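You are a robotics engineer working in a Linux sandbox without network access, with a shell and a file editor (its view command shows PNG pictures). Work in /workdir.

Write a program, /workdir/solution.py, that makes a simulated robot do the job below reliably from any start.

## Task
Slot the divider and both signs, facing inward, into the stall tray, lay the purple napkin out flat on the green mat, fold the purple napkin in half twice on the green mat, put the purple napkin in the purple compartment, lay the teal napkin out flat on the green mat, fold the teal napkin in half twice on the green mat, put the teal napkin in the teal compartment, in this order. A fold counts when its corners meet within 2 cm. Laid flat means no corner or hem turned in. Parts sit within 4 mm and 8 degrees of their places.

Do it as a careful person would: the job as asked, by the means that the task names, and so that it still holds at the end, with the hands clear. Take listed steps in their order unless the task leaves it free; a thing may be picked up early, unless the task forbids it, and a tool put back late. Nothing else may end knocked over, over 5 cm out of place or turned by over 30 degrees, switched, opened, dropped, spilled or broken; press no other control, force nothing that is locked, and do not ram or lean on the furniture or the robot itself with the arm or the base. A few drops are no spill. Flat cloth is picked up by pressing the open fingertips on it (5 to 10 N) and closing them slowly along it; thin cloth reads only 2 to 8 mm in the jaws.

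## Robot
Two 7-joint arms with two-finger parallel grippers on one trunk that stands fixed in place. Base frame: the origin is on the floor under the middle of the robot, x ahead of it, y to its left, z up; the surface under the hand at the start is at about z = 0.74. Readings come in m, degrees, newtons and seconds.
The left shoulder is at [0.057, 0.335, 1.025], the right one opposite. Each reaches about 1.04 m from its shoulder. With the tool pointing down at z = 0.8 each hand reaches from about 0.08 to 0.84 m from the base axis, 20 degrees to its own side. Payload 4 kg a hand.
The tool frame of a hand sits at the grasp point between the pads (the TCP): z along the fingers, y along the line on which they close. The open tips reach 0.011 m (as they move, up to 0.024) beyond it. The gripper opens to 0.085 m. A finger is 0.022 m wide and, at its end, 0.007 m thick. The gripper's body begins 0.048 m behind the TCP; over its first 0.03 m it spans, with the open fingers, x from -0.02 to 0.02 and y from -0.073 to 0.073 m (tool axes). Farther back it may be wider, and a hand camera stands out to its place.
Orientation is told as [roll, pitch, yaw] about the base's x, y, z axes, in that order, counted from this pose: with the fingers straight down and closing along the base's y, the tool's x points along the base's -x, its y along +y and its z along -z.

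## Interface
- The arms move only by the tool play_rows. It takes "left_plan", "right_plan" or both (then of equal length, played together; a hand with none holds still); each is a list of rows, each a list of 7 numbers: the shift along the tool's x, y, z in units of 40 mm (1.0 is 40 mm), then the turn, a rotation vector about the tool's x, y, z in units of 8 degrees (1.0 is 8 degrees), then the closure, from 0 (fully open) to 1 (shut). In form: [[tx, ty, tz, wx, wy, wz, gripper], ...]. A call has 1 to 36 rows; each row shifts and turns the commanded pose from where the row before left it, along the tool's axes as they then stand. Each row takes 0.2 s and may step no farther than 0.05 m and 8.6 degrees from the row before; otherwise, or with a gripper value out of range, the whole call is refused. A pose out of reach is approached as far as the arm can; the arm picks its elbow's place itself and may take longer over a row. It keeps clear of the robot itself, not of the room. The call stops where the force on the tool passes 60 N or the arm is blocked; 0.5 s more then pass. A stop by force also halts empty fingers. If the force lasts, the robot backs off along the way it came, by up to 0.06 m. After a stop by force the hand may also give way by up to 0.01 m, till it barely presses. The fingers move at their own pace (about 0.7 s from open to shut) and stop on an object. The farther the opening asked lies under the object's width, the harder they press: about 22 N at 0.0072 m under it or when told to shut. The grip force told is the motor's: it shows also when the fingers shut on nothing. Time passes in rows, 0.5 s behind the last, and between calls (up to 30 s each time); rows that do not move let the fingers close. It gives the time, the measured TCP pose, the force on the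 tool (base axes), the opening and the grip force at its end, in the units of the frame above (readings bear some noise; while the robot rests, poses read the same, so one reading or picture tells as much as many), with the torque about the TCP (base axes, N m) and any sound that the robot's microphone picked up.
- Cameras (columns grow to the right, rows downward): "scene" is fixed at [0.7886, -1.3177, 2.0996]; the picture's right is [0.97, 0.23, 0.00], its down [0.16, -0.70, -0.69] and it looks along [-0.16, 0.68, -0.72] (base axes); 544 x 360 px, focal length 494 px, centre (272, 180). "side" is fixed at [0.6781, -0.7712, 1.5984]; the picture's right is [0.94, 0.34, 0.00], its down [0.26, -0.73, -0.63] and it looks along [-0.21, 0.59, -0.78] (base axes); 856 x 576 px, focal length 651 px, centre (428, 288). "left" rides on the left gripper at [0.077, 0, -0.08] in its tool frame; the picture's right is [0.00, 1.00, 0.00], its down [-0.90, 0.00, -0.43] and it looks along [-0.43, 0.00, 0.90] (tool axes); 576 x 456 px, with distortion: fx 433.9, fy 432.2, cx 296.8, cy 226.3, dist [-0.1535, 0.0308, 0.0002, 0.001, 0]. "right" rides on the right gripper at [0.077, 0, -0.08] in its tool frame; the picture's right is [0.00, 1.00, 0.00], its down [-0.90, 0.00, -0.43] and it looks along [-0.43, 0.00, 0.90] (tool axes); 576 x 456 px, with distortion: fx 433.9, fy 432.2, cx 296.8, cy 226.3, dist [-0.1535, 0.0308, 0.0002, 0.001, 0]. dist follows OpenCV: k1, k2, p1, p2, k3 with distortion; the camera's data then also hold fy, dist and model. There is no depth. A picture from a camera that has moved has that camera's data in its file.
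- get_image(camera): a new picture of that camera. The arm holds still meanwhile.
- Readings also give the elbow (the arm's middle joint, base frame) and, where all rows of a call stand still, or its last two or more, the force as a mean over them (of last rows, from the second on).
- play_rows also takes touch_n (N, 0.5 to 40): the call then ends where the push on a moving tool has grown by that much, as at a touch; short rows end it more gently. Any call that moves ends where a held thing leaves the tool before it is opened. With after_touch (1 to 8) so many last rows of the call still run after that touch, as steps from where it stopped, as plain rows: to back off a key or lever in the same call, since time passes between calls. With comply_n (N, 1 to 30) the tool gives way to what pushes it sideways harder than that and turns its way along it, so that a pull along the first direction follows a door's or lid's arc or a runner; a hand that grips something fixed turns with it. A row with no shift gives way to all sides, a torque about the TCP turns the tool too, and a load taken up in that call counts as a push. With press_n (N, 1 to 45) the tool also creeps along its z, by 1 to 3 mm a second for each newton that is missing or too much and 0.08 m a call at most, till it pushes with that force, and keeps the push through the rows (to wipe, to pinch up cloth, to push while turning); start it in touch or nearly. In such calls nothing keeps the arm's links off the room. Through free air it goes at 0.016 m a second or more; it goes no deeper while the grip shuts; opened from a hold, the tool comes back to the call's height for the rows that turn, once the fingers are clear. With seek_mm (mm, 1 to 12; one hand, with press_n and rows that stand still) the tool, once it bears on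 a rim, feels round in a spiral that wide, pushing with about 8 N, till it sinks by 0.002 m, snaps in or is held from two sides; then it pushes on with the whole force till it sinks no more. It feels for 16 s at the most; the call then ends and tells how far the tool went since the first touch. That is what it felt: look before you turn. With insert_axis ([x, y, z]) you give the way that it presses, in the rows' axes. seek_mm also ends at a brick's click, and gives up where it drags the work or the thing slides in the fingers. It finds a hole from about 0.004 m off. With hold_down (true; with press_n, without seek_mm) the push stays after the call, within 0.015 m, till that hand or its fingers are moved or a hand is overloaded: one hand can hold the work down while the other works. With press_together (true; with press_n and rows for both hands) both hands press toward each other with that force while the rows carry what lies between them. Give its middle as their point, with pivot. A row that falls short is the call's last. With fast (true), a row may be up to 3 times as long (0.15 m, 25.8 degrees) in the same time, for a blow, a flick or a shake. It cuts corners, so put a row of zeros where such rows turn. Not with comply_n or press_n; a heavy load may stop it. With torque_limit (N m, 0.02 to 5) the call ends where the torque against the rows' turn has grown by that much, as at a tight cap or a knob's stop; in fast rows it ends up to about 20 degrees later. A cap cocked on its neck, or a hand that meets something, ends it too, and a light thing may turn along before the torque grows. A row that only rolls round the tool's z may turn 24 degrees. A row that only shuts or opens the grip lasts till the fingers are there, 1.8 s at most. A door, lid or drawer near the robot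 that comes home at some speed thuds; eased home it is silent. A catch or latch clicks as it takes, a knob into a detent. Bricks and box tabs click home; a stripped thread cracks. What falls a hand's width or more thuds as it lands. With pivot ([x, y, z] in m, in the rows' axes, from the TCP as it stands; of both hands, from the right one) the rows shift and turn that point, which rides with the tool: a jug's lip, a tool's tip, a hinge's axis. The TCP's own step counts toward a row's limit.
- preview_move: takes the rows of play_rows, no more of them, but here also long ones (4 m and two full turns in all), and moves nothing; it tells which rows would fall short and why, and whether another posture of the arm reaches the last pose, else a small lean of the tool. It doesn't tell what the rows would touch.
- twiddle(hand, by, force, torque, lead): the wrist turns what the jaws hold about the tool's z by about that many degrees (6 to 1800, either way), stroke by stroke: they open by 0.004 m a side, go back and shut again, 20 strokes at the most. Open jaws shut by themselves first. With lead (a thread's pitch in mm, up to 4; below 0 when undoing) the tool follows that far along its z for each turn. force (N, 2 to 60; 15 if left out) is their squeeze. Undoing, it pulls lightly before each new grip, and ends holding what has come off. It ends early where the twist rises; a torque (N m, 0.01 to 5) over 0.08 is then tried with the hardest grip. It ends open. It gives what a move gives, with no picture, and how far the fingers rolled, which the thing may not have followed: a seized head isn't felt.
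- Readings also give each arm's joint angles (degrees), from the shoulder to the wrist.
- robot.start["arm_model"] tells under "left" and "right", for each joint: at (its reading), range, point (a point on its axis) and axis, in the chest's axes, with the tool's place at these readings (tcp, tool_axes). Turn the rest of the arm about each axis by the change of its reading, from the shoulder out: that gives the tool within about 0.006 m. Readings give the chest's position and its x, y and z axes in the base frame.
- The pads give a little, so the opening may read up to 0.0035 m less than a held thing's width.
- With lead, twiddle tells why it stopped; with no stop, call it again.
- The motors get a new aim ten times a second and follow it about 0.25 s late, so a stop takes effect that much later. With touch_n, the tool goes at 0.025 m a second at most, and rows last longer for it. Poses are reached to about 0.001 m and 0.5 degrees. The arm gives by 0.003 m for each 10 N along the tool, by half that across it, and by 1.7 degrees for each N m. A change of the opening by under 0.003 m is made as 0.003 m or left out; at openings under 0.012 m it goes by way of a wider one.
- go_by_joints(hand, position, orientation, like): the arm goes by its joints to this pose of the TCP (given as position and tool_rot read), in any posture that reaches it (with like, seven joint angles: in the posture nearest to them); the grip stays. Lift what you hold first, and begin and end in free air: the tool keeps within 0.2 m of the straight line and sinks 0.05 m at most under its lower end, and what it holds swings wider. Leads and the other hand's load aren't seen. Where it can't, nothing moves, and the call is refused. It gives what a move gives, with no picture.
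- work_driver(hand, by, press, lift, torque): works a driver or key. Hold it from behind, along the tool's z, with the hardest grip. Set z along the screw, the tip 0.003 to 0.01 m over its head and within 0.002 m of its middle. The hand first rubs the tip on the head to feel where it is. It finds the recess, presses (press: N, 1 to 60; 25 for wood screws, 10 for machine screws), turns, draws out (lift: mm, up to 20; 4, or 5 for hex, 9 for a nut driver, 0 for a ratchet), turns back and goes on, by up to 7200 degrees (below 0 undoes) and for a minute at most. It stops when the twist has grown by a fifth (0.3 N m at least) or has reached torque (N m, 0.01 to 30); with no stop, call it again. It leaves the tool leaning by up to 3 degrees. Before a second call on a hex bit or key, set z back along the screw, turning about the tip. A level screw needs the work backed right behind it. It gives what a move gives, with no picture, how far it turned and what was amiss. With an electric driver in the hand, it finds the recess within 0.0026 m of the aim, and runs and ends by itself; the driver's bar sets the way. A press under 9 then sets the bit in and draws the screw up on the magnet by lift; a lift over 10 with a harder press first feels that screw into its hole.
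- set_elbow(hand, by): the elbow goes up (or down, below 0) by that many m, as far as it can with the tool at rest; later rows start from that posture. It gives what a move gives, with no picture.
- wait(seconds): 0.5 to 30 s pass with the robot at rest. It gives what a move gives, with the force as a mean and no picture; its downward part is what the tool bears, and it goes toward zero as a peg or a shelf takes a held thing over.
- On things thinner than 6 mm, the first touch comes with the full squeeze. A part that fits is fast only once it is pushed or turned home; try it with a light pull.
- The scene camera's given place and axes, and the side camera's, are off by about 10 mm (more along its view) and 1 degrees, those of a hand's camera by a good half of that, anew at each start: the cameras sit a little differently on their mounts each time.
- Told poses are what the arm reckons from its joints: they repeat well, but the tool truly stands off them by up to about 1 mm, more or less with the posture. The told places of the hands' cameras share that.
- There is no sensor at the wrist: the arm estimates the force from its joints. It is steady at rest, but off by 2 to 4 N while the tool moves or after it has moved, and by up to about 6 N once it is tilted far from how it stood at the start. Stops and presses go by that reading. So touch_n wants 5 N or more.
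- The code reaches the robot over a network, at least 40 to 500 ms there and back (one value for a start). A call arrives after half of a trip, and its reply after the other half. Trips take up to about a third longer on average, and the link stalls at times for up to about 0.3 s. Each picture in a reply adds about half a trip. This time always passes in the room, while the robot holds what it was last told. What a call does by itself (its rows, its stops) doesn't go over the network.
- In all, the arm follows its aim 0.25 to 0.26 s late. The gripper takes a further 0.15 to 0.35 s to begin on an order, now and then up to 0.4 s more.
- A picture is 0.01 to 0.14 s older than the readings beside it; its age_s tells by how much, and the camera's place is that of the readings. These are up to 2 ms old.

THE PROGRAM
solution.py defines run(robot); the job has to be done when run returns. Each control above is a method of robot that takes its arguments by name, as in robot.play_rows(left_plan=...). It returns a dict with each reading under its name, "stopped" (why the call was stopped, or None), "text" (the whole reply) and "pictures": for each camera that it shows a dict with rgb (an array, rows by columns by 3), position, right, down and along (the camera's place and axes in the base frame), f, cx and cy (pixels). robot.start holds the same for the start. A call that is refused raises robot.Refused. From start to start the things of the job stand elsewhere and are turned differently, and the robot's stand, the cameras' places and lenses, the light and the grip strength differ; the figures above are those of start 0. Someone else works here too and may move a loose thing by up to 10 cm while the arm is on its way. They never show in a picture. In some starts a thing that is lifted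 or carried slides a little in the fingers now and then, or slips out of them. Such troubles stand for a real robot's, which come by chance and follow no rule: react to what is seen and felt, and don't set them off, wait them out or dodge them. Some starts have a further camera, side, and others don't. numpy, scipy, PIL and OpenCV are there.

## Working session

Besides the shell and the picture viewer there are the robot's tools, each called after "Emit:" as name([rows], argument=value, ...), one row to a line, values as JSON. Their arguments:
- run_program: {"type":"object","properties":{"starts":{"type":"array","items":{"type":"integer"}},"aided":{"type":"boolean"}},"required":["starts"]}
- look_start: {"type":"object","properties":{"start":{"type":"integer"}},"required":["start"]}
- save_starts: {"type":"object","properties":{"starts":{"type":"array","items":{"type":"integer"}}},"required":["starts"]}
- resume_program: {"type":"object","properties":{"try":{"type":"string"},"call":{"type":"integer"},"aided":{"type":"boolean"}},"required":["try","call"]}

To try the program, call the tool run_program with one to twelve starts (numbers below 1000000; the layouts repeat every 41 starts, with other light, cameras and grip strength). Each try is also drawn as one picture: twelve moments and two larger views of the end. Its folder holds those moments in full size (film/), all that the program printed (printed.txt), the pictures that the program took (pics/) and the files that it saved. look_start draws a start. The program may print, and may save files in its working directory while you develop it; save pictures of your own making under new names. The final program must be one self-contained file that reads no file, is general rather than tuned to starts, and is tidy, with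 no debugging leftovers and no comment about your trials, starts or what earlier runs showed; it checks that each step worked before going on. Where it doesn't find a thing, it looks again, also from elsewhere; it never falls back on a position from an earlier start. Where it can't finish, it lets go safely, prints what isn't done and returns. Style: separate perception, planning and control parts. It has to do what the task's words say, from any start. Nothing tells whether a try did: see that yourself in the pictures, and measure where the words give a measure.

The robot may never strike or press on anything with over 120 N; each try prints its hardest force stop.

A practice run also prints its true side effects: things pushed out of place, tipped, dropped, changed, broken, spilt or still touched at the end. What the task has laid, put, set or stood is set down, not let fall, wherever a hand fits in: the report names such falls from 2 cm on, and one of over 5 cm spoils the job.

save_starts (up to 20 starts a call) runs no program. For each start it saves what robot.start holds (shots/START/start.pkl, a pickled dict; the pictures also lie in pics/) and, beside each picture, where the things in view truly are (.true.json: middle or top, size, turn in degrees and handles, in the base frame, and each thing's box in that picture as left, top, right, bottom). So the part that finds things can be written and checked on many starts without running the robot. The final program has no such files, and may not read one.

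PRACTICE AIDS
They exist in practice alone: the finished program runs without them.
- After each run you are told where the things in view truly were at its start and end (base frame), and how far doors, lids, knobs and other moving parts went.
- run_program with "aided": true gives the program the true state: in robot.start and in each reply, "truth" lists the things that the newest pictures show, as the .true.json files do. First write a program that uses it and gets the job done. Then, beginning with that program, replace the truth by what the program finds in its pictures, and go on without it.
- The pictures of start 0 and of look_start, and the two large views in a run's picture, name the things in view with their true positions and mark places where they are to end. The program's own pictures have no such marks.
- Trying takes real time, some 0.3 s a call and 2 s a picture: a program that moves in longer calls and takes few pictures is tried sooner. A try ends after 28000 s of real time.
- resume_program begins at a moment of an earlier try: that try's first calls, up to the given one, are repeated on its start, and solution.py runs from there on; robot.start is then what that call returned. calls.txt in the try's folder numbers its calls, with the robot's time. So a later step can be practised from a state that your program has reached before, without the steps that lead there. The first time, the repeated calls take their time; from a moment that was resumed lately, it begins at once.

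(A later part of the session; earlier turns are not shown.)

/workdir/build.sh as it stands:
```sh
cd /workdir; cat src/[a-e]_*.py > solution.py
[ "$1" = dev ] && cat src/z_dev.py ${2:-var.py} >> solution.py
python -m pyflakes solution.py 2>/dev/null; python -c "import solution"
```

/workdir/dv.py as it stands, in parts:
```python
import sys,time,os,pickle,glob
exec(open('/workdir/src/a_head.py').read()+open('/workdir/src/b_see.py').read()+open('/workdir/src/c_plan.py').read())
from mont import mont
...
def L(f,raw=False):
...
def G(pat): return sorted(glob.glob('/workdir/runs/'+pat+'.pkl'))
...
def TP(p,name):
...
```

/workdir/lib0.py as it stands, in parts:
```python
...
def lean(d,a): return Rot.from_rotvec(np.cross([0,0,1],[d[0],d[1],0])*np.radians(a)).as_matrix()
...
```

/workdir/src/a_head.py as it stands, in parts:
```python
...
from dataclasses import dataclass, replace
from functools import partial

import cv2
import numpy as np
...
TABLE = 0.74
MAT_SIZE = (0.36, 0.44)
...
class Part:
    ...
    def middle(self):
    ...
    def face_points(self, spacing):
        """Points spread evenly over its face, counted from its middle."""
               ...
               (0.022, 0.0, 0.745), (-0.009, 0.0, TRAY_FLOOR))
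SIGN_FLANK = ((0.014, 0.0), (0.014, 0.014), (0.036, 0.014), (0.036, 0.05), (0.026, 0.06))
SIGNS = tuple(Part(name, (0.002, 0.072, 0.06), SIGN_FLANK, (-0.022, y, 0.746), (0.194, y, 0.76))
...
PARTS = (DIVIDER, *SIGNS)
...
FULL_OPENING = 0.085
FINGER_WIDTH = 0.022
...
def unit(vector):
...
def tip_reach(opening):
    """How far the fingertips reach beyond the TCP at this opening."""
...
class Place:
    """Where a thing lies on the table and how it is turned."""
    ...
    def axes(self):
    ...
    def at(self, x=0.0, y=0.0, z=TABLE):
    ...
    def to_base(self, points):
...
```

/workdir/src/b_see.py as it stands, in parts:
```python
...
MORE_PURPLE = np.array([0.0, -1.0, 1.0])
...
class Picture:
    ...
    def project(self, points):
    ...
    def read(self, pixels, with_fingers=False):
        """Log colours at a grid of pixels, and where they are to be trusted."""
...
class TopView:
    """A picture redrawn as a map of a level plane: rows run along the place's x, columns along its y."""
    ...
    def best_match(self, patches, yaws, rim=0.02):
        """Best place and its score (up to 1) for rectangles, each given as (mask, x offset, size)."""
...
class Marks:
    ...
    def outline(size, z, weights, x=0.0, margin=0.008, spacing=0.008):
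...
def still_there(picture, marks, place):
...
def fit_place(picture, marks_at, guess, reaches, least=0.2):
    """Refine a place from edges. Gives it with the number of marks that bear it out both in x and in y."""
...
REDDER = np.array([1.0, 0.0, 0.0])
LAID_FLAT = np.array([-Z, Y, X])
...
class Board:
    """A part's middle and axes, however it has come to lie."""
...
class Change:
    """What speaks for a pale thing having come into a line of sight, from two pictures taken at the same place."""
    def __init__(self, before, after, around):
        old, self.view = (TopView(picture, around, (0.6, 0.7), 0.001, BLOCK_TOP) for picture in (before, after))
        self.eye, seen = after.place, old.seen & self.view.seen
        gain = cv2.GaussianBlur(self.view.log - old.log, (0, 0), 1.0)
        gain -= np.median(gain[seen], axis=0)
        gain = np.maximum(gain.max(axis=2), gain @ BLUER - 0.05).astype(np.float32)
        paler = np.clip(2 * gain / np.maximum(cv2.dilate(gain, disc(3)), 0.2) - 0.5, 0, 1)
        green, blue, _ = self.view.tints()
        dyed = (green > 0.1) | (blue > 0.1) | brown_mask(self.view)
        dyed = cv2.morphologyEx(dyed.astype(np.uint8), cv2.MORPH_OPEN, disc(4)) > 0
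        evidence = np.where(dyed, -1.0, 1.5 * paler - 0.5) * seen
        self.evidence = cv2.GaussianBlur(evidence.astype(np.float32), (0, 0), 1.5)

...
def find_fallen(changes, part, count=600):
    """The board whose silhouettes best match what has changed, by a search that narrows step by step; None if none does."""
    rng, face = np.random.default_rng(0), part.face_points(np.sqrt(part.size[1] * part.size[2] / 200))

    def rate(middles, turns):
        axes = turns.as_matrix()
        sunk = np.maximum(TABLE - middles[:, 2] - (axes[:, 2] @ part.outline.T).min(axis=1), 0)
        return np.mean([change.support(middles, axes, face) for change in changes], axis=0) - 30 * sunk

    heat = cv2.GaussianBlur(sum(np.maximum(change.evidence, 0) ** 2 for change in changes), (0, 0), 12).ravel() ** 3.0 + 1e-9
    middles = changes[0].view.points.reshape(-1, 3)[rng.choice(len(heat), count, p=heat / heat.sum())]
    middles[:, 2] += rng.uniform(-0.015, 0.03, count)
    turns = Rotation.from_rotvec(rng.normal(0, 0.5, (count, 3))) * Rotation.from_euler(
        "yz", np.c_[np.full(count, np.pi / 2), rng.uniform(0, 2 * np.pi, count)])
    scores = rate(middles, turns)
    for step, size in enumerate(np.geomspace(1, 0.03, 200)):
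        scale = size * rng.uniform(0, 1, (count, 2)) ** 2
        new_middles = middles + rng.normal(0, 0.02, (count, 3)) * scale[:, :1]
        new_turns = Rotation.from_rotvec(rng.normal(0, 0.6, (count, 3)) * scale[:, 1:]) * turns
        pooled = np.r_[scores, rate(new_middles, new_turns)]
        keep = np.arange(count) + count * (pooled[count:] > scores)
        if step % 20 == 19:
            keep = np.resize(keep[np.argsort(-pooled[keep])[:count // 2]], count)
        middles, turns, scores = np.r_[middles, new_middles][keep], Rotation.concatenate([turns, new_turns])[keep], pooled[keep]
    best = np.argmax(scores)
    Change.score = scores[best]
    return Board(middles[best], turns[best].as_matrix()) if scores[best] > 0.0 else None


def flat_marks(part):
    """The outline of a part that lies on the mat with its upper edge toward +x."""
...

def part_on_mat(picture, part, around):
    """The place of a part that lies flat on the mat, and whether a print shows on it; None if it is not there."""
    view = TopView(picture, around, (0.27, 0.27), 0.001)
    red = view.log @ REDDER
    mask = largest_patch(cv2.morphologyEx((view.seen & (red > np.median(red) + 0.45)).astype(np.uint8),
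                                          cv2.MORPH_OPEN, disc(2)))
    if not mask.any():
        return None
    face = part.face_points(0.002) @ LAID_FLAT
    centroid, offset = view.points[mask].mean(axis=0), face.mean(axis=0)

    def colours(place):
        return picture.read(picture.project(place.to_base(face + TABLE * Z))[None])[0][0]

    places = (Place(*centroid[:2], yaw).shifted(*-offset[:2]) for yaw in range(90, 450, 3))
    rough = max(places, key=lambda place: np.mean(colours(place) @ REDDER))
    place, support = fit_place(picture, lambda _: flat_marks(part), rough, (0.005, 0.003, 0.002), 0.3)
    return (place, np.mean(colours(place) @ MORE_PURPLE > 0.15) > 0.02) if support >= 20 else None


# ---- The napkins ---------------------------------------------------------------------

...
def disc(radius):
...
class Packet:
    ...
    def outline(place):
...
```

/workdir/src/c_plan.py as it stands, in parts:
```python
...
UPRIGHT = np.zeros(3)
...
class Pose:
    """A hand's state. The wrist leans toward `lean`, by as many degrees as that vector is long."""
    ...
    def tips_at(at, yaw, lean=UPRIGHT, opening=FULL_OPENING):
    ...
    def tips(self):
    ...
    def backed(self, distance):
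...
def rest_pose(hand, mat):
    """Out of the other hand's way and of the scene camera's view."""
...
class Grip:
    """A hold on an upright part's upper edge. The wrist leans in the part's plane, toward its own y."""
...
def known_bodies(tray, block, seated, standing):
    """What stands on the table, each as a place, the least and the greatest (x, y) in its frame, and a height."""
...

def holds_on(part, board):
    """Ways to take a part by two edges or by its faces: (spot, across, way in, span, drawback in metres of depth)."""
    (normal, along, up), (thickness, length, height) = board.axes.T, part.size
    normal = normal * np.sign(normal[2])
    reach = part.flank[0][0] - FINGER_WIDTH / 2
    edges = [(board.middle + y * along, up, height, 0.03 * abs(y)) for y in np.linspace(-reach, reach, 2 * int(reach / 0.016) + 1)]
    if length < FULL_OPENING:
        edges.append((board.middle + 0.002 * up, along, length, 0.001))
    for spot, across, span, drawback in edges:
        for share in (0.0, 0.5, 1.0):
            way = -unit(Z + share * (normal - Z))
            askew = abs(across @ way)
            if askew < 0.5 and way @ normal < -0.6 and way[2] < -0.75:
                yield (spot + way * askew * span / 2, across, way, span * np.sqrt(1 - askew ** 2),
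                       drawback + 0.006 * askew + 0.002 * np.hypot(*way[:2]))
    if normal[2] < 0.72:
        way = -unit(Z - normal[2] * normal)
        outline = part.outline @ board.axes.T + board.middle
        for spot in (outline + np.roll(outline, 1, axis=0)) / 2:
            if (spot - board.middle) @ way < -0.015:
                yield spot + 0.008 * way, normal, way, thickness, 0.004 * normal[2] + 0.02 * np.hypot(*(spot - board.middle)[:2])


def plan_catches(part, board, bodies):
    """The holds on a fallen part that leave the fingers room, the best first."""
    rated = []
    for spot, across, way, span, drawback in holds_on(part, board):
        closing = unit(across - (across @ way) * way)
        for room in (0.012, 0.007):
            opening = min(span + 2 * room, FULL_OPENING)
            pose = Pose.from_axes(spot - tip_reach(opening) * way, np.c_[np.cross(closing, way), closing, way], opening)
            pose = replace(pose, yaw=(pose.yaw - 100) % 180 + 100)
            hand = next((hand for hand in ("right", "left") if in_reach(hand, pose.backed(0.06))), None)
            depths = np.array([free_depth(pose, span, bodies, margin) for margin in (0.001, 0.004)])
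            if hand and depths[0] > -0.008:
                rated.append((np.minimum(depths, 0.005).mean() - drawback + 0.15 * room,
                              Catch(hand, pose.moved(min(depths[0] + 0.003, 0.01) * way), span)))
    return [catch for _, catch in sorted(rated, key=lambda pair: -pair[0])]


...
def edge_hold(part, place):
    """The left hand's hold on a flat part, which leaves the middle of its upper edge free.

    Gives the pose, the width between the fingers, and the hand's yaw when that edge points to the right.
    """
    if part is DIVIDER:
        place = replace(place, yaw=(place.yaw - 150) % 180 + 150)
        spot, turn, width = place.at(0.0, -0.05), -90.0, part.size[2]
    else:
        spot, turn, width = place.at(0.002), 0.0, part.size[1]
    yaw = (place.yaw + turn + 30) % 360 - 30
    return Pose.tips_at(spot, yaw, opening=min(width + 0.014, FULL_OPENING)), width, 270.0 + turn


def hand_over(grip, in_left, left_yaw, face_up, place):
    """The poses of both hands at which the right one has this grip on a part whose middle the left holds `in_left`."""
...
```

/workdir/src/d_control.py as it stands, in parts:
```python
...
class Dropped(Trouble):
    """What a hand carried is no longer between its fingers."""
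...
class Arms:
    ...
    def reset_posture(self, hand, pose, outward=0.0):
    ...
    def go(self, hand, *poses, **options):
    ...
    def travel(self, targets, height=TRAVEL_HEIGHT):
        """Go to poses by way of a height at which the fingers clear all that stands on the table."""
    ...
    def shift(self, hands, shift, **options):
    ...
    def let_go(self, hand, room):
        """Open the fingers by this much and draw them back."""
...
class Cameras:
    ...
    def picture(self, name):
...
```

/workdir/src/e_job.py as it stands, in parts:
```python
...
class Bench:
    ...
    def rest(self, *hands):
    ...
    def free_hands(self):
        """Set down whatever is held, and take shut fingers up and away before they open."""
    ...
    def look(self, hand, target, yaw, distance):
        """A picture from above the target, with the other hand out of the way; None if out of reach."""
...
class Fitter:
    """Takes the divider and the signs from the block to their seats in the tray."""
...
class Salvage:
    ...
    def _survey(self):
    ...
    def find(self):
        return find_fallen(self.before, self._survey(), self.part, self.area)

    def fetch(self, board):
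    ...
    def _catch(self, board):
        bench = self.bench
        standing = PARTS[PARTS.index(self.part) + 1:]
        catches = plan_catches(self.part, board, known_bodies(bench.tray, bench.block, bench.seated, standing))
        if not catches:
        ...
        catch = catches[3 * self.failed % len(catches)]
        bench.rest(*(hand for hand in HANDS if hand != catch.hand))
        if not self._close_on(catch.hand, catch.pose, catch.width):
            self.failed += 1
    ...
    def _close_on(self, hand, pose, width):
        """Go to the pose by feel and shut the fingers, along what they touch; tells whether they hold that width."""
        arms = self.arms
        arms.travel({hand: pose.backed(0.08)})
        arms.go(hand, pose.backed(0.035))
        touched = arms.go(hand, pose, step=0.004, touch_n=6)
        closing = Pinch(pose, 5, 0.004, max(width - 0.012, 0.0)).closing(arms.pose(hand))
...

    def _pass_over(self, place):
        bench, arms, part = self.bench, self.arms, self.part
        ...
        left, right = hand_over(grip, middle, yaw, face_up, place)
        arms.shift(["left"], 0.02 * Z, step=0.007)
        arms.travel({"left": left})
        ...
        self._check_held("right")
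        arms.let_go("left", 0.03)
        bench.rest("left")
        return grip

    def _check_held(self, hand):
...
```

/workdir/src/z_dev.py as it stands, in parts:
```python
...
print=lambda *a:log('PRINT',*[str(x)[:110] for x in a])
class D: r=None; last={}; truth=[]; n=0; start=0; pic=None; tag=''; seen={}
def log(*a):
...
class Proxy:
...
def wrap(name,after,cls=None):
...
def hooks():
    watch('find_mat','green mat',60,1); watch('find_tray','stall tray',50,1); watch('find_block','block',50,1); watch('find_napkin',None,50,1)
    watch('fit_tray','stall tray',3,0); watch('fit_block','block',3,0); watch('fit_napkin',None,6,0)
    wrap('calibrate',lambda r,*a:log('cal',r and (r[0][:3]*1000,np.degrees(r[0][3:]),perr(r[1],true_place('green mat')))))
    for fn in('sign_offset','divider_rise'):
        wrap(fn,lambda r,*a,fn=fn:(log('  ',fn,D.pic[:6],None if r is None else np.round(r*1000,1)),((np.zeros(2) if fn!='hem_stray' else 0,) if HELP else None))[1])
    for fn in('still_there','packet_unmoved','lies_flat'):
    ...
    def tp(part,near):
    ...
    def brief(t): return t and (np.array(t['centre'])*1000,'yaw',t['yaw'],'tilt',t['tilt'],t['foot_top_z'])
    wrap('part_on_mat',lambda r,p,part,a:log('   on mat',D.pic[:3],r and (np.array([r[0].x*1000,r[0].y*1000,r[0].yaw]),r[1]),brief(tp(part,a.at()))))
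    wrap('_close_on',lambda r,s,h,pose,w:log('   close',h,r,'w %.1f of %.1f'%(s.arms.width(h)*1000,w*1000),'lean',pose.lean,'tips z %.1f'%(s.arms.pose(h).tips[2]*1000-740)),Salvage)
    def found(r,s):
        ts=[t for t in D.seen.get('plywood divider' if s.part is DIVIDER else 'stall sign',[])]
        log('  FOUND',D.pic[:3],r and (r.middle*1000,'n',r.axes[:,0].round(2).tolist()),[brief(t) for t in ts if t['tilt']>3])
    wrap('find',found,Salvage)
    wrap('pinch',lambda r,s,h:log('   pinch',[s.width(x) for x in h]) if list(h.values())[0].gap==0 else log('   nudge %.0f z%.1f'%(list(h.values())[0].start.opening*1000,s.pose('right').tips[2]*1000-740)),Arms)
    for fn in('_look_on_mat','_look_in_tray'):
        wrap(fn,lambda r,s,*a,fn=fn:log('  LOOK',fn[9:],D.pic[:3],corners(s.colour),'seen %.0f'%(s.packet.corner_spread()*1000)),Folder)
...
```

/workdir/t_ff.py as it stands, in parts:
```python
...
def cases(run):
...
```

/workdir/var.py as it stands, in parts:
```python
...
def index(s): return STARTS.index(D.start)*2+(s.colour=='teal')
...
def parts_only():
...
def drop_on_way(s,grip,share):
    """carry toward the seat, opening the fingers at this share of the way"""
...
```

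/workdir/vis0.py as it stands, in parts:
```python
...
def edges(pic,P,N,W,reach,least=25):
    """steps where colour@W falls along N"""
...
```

View /workdir/v/b.png

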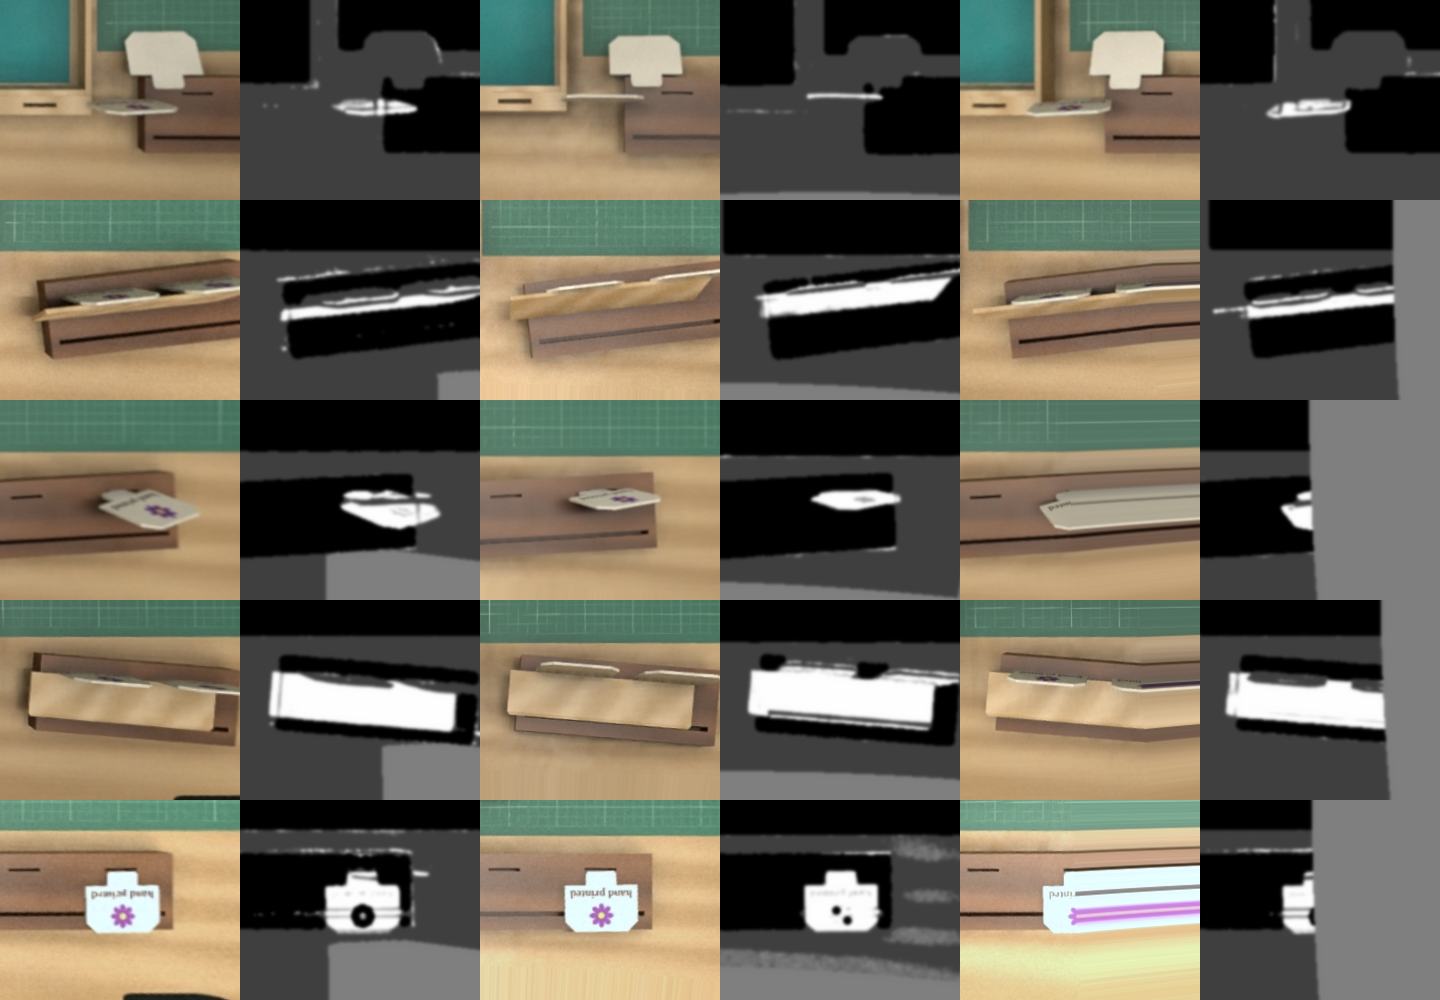

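```bash
cd /workdir; python - <<'E'
def sub(f,a,b,n=1):
    s=open(f).read(); assert s.count(a)>=1,(f,a[:50]); open(f,'w').write(s.replace(a,b,n))
B='src/b_see.py'; E_='src/e_job.py'
sub(B,"np.clip(2 * gain / np.maximum(cv2.dilate(gain, disc(3)), 0.2) - 0.5, 0, 1)","np.clip(2.5 * gain / np.maximum(cv2.dilate(gain, disc(3)), 0.17) - 1, 0, 1)")
sub(B,"return Board(middles[best], turns[best].as_matrix()) if scores[best] > 0.0 else None","return Board(middles[best] - part.size[0] / 2 * Z, turns[best].as_matrix()) if scores[best] > 0.03 else None")
s=open(B).read(); i=s.index('def part_on_mat('); j=s.index('# ---- The napkins')
s=s[:i]+'''def part_on_mat(picture, part, mat):
    """The place of a part that lies flat on the mat, and whether a print shows on it; None if it is not there."""
    view = TopView(picture, mat, MAT_SIZE, 0.002)
    red = view.log @ REDDER
    pale = red > np.median(red[view.seen]) + 0.45
    steps = [(pale, (low + high - part.size[2]) / 2, (high - low, 2 * y))
             for (y, low), (_, high) in zip(part.flank[::2], part.flank[1::2])]
    rough, score = view.best_match(steps, range(0, 360, 4), rim=0.008)
    place, support = fit_place(picture, lambda _: flat_marks(part), rough, (0.006, 0.003, 0.002), 0.3)
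    face = place.to_base(part.face_points(0.002) @ LAID_FLAT + TABLE * Z)
    printed = np.mean(picture.read(picture.project(face)[None])[0] @ MORE_PURPLE > 0.15) > 0.02
    return (place, printed) if score > 0.5 and support >= 20 else None


'''+s[j:]
open(B,'w').write(s)
sub('src/a_head.py',"SIGN_FLANK = ((0.014, 0.0), (0.014, 0.014),","SIGN_FLANK = ((0.015, 0.0), (0.015, 0.014),")
sub(E_,'''        return find_fallen(self.before, self._survey(), self.part, self.area)
''','''        pairs = zip(self.before, self._survey())
        return find_fallen([Change(old, new, self.area) for old, new in pairs if old and new], self.part)
''')
s=open(E_).read(); i=s.index('    def _pass_over(self, place):'); j=s.index('        arms.shift(["left"], 0.02 * Z, step=0.007)')
s=s[:i]+'''    def _pick_up(self, place):
        """Take the flat part by its edges. Gives its middle in the left tool's frame, and how to present it."""
        bench, arms, part = self.bench, self.arms, self.part
        for _ in range(3):
            seen = part_on_mat(bench.look("left", place.at(), 180.0, 0.32), part, bench.mat)
            if seen is None:
                break
            place, face_up = seen
            pose, width, yaw = edge_hold(part, place)
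            arms.travel({"left": pose.backed(0.035)})
            if still_there(bench.cameras.picture("left"), flat_marks(part), place) and self._close_on("left", pose, width):
                held = arms.pose("left")
                x, y, _ = (place.at() - held.point) @ held.axes
                return np.array([x, y, tip_reach(width) - part.size[0] / 2]), yaw, face_up
        raise Dropped(f"the {part.name} cannot be picked up from the mat")

    def _pass_over(self, place):
        bench, arms = self.bench, self.arms
        grip = Grip(self.part, "right", 0.0)
        left, right = hand_over(grip, *self._pick_up(place), place)
'''+s[j:]
s=s.replace('''        arms.let_go("left", 0.03)
        bench.rest("left")
''','''        arms.let_go("left", 0.03)
        arms.go("left", Pose(place.at(0.0, 0.27, 1.03), 270.0, UPRIGHT, FULL_OPENING))
        arms.reset_posture("left", rest_pose("left", bench.mat))
''')
s=s.replace('''        """Go to the pose by feel and shut the fingers, along what they touch; tells whether they hold that width."""
        arms = self.arms
        arms.travel({hand: pose.backed(0.08)})
        arms.go(hand, pose.backed(0.035))
''','''        """Go to the pose by feel and shut the fingers, along what they touch; tells whether they hold that width."""
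        arms = self.arms
''')
s=s.replace('''        if not self._close_on(catch.hand, catch.pose, catch.width):''','''        self.arms.travel({catch.hand: catch.pose.backed(0.08)})
        self.arms.go(catch.hand, catch.pose.backed(0.045))
        if not self._close_on(catch.hand, catch.pose, catch.width):''')
open(E_,'w').write(s)
C='src/c_plan.py'
sub(C,"return Pose.tips_at(spot, yaw, opening=min(width + 0.014, FULL_OPENING)), width, 270.0 + turn","return Pose.tips_at(spot - 0.004 * Z, yaw, opening=min(width + 0.014, FULL_OPENING)), width, 270.0 + turn")
sub('src/z_dev.py',"brief(tp(part,a.at()))","brief(tp(part,(r[0] if r else a).at()))")
E
./build.sh; cat > t_ff4.py <<'E'
from t_ff import *
for f in G('036_*/*pass_over'):
    p=L(f); part=[x for x in PARTS if x.name==p.tag][0]; t0=time.time(); r=part_on_mat(p,part,TP(p,'green mat'))
    t=[t for t in p.truth if t['name'][-4:]==part.name[-4:] and t['centre'][2]<0.743]
    print(f[22:30],r and (np.array([r[0].x,r[0].y])-t[0]['centre'][:2])*1000,r and (round(r[0].yaw,1),t[0]['yaw'],bool(r[1])),'%.1fs'%(time.time()-t0))
ims=[]
for n,part,b,a,t,T,B in cases(sys.argv[1]):
    around=Place(T.x+0.1025,T.y+0.125)
    r=find_fallen([Change(x,y,around) for x,y in zip(b,a)],part)
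    if r is None: continue
    t0=time.time(); cs=plan_catches(part,r,known_bodies(T,B,[],PARTS[PARTS.index(part)+1:]))
    print('%-15s dz %.1f'%(n,(r.middle[2]-t['centre'][2])*1000),len(cs),[(c.hand[0],round(c.width*1000),round(c.pose.opening*1000),round(c.pose.yaw),c.pose.lean[:2].round().tolist(),round(c.pose.tips[2]*1000-740)) for c in cs[:1]],'%.1fs'%(time.time()-t0))
    p=a[1]; px=p.project(part.outline@r.axes.T+r.middle); im=np.clip(p.rgb,0,255).astype(np.uint8)[...,::-1]; c=px.mean(0)
    M=np.float32([[1.3,0,120-1.3*c[0]],[0,1.3,120-1.3*c[1]]]); im=cv2.warpAffine(im,M,(240,240))
    for k in cs[:1]:
        for s in(-1,1):
            q=np.array([[x,s*(k.pose.opening/2+y),tip_reach(k.pose.opening)] for x,y in((-.011,0),(.011,0),(.011,.007),(-.011,.007))])@k.pose.axes.T+k.pose.point
            cv2.polylines(im,[np.int32((p.project(q)-c)*1.3*8+120*8)],True,(0,0,255),1,cv2.LINE_AA,3)
    cv2.putText(im,n,(2,12),0,0.45,(0,255,255),1); ims.append(im)
while len(ims)%6: ims.append(ims[0]*0)
cv2.imwrite('v/a.png',np.vstack([np.hstack(ims[i:i+6]) for i in range(0,len(ims),6)]))
E
python t_ff4.py 036
```

```text
t14/065_ [1.3 0.2] (np.float64(90.4), -180.0, False) 0.3s
t16/087_ [ 0.9 -0.2] (np.float64(89.3), 180.0, False) 0.4s
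t17/113_ [ 0.  -0.6] (np.float64(269.6), 179.0, True) 0.4s
t19/060_ [0.1 0.6] (np.float64(89.0), 179.0, False) 0.3s
t20/112_ [ 0.2 -0.3] (np.float64(271.4), -179.0, True) 0.4s
t21/112_ [0.7 0.5] (np.float64(89.9), -180.0, False) 0.4s
t22/059_ [ 1.  -0.4] (np.float64(90.1), 180.0, False) 0.3s
t23/085_ [-0.   0.8] (np.float64(88.3), 179.0, False) 0.4s
t24/117_ [ 0.6 -0.4] (np.float64(269.0), 178.0, True) 0.4s
t25/060_ [-0.2  0.1] (np.float64(90.3), -180.0, False) 0.3s
t26/086_ [ 0.9 -0.2] (np.float64(270.5), -180.0, True) 0.4s
t27/112_ [0.2 0.3] (np.float64(90.4), -179.0, False) 0.4s
14 first sign   dz -0.1 7 [('r', 72, 85, 181, [0.0, 0.0], 12)] 0.0s
14 second sign  dz 0.1 10 [('r', 72, 85, 184, [0.0, 0.0], 2)] 0.0s
16 divider      dz 2.5 66 [('r', 44, 68, 280, [2.0, 12.0], 14)] 0.2s
16 second sign  dz 1.3 12 [('r', 72, 85, 180, [0.0, 0.0], 17)] 0.0s
17 divider      dz -0.0 66 [('r', 44, 68, 255, [0.0, 0.0], 13)] 0.2s
19 first sign   dz 1.1 10 [('r', 72, 85, 180, [0.0, 0.0], 4)] 0.0s
19 second sign  dz 8.9 6 [('r', 2, 26, 270, [1.0, 0.0], 63)] 0.0s
20 divider      dz 2.6 0 [] 0.0s
20 second sign  dz 1.8 10 [('r', 72, 85, 186, [0.0, 0.0], 3)] 0.0s
21 divider      dz 2.0 66 [('r', 44, 68, 269, [6.0, -15.0], 22)] 0.2s
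21 first sign   dz 1.1 12 [('r', 72, 85, 179, [0.0, -0.0], 26)] 0.0s
22 first sign   dz 3.3 6 [('r', 72, 85, 257, [-1.0, 1.0], -2)] 0.0s
22 second sign  dz 1.3 2 [('r', 71, 85, 198, [-36.0, -2.0], 37)] 0.0s
23 divider      dz 1.6 66 [('r', 44, 68, 271, [0.0, 0.0], 19)] 0.2s
23 second sign  dz 1.4 10 [('r', 72, 85, 180, [0.0, 0.0], 4)] 0.0s
24 divider      dz 0.8 6 [('r', 44, 68, 265, [0.0, 0.0], 17)] 0.2s
24 first sign   dz 1.8 12 [('r', 60, 84, 266, [-1.0, 0.0], 18)] 0.0s
25 first sign   dz 2.2 6 [('r', 60, 84, 109, [-1.0, -0.0], 18)] 0.0s
26 divider      dz 2.2 66 [('r', 44, 68, 268, [0.0, 0.0], 14)] 0.2s
26 second sign  dz 2.3 2 [('r', 60, 84, 270, [-2.0, -0.0], 19)] 0.0s
27 divider      dz 3.3 66 [('r', 44, 68, 264, [0.0, 0.0], 21)] 0.2s
27 first sign   dz 3.7 10 [('r', 72, 85, 168, [0.0, 0.0], 4)] 0.0s
```

View /workdir/v/a.png

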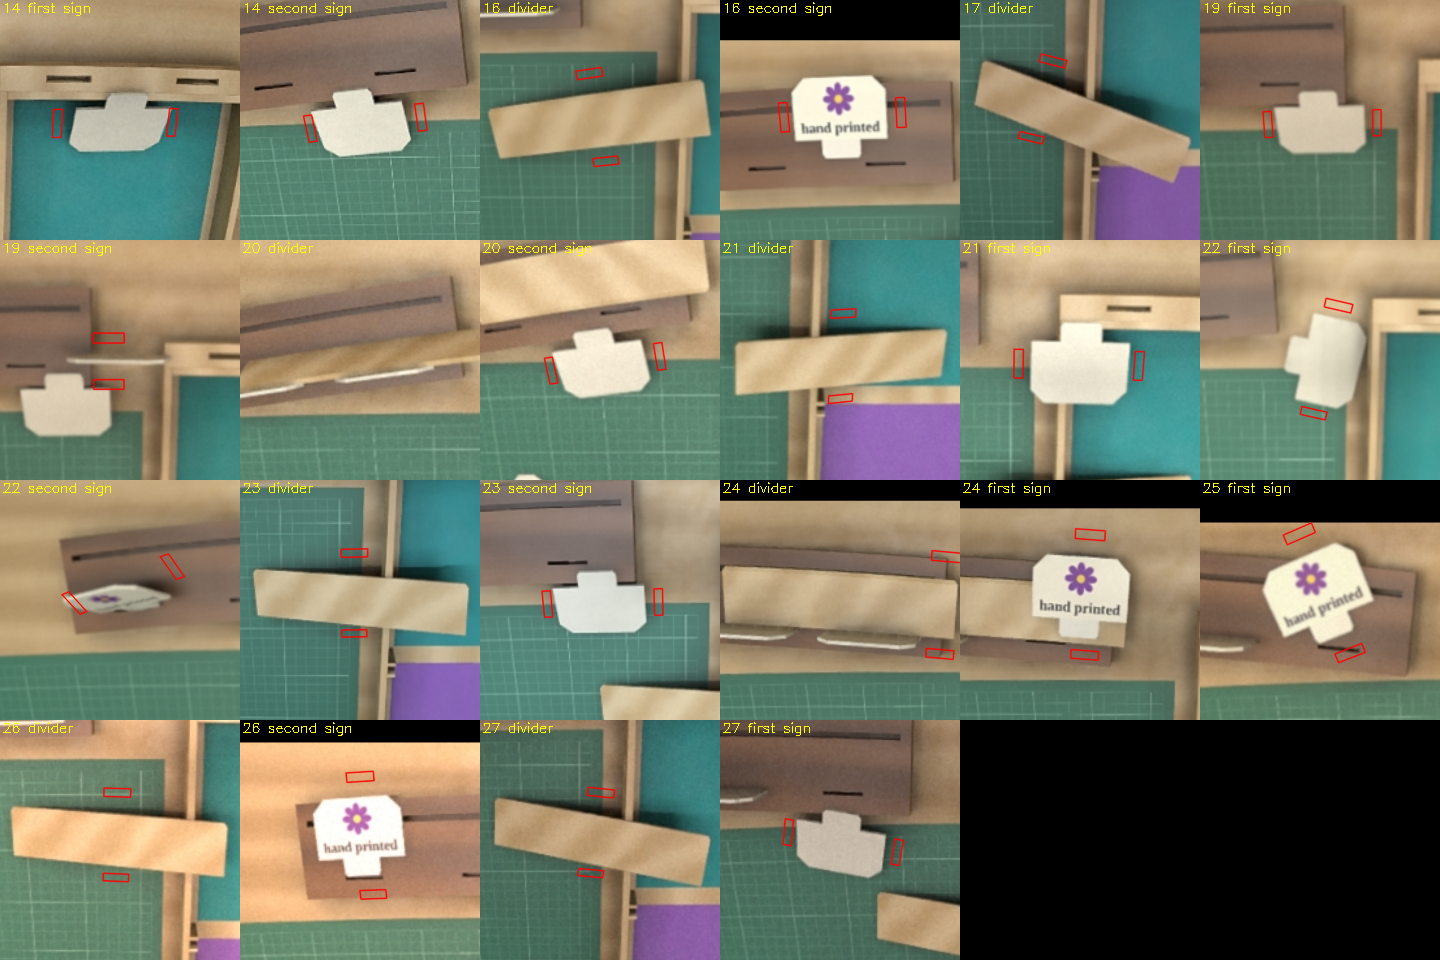

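```bash
cd /workdir; python - <<'E'
C='src/c_plan.py'
s=open(C).read(); i=s.index('def holds_on('); j=s.index('def plan_catches(')
s=s[:i]+'''def holds_by_edges(part, board):
    """Ways to take a part between two edges: (spot, across, way in, span, drawback counted as depth lost)."""
    normal, along, up = board.axes.T
    normal, reach = normal * np.sign(normal[2]), part.flank[0][0] - FINGER_WIDTH / 2
    pairs = [(board.middle + y * along, up, part.size[2], 0.03 * abs(y))
             for y in np.linspace(-reach, reach, 2 * int(reach / 0.016) + 1)]
    if part.size[1] < FULL_OPENING:
        pairs.append((board.middle + 0.002 * up, along, part.size[1], 0.001))
    for (spot, across, span, drawback), share in product(pairs, (0.0, 0.5, 1.0)):
        way = -unit(Z + share * (normal - Z))
        askew = abs(across @ way)
        if askew < 0.5 and way @ normal < -0.6 and way[2] < -0.75:
            yield (spot + way * askew * span / 2, across, way, span * np.sqrt(1 - askew ** 2),
                   drawback + 0.006 * askew + 0.002 * np.hypot(*way[:2]))


def holds_by_faces(part, board):
    """Ways to take a part that stands or leans by its upper edge, in the same form."""
    normal = board.axes[:, 0] * np.sign(board.axes[2, 0])
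    if normal[2] > 0.72:
        return
    down = -unit(Z - normal[2] * normal)
    outline, level = part.outline @ board.axes.T, np.cross(normal, down)
    rim = np.linspace(outline, np.roll(outline, 1, axis=0), 40).reshape(-1, 3)
    for aside, share in product(np.linspace((rim @ level).min() + 0.005, (rim @ level).max() - 0.005, 11), (0.0, 0.5, 1.0)):
        way, top = unit(down - share * (Z + down)), (rim @ down)[np.abs(rim @ level - aside) < 0.005].min()
        if abs(way @ normal) < 0.5:
            yield (board.middle + aside * level + (top + 0.008) * down, normal, way, part.size[0],
                   0.003 * normal[2] + 0.004 * abs(way @ normal) + 0.03 * abs(aside))


'''+s[j:]
s=s.replace("in holds_on(part, board):","in chain(holds_by_edges(part, board), holds_by_faces(part, board)):")
open(C,'w').write(s)
A='src/a_head.py'; s=open(A).read(); s=s.replace("from functools import partial\n","from functools import partial\nfrom itertools import chain, product\n"); open(A,'w').write(s)
Z='src/z_dev.py'; s=open(Z).read()
s=s.replace("    wrap('find',found,Salvage)\n","""    wrap('find',found,Salvage)
    wrap('plan_catches',lambda r,*a:log('   catches',len(r),[(c.hand[0],round(c.width*1000),round(c.pose.opening*1000),round(c.pose.yaw),round(c.pose.tips[2]*1000-740)) for c in r[:1]]))
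""").replace("r and (r.middle*1000,'n',r.axes[:,0].round(2).tolist())","'%.2f'%Change.score,r and (r.middle*1000,'n',r.axes[:,0].round(2).tolist())")
s=s.replace("for fn in('sign_offset','divider_rise'):","for fn in('sign_offset','divider_rise',):").replace("((np.zeros(2) if fn!='hem_stray' else 0,) if HELP else None))[1])","None)[1])")
s=s.replace("log('   pinch',[s.width(x) for x in h])","log('   pinch',[s.width(x) for x in h])")
open(Z,'w').write(s)
E
python t_ff4.py 036 | grep "20 div\|22 second\|19 second"
cat > v38.py <<'E'
HELP=False
def variant(robot):
    parts_only(); rng=np.random.default_rng(D.start); done=set()
    ins=Fitter._insert
    def insert(s,grip):
        if grip.part.name not in done:
            done.add(grip.part.name); drop_on_way(s,grip,rng.uniform(0.25,1)); raise Dropped('induced')
        return ins(s,grip)
    Fitter._insert=insert
    f=Fitter.fit
    def fit(s,p):
        D.tag=p.name
        try: f(s,p)
        except (Trouble,robot.Refused) as e: log('TROUBLE',e); s.bench.free_hands()
    Fitter.fit=fit
E
cat vc.py v38.py > var.py; ./build.sh dev
```

```text
19 second sign  dz 8.9 66 [('r', 2, 26, 270, [1.0, 0.0], 66)] 0.2s
20 divider      dz 2.6 20 [('r', 4, 28, 276, [-25.0, -2.0], 45)] 0.2s
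22 second sign  dz 1.3 24 [('r', 2, 26, 274, [-0.0, -0.0], 62)] 0.2s
```

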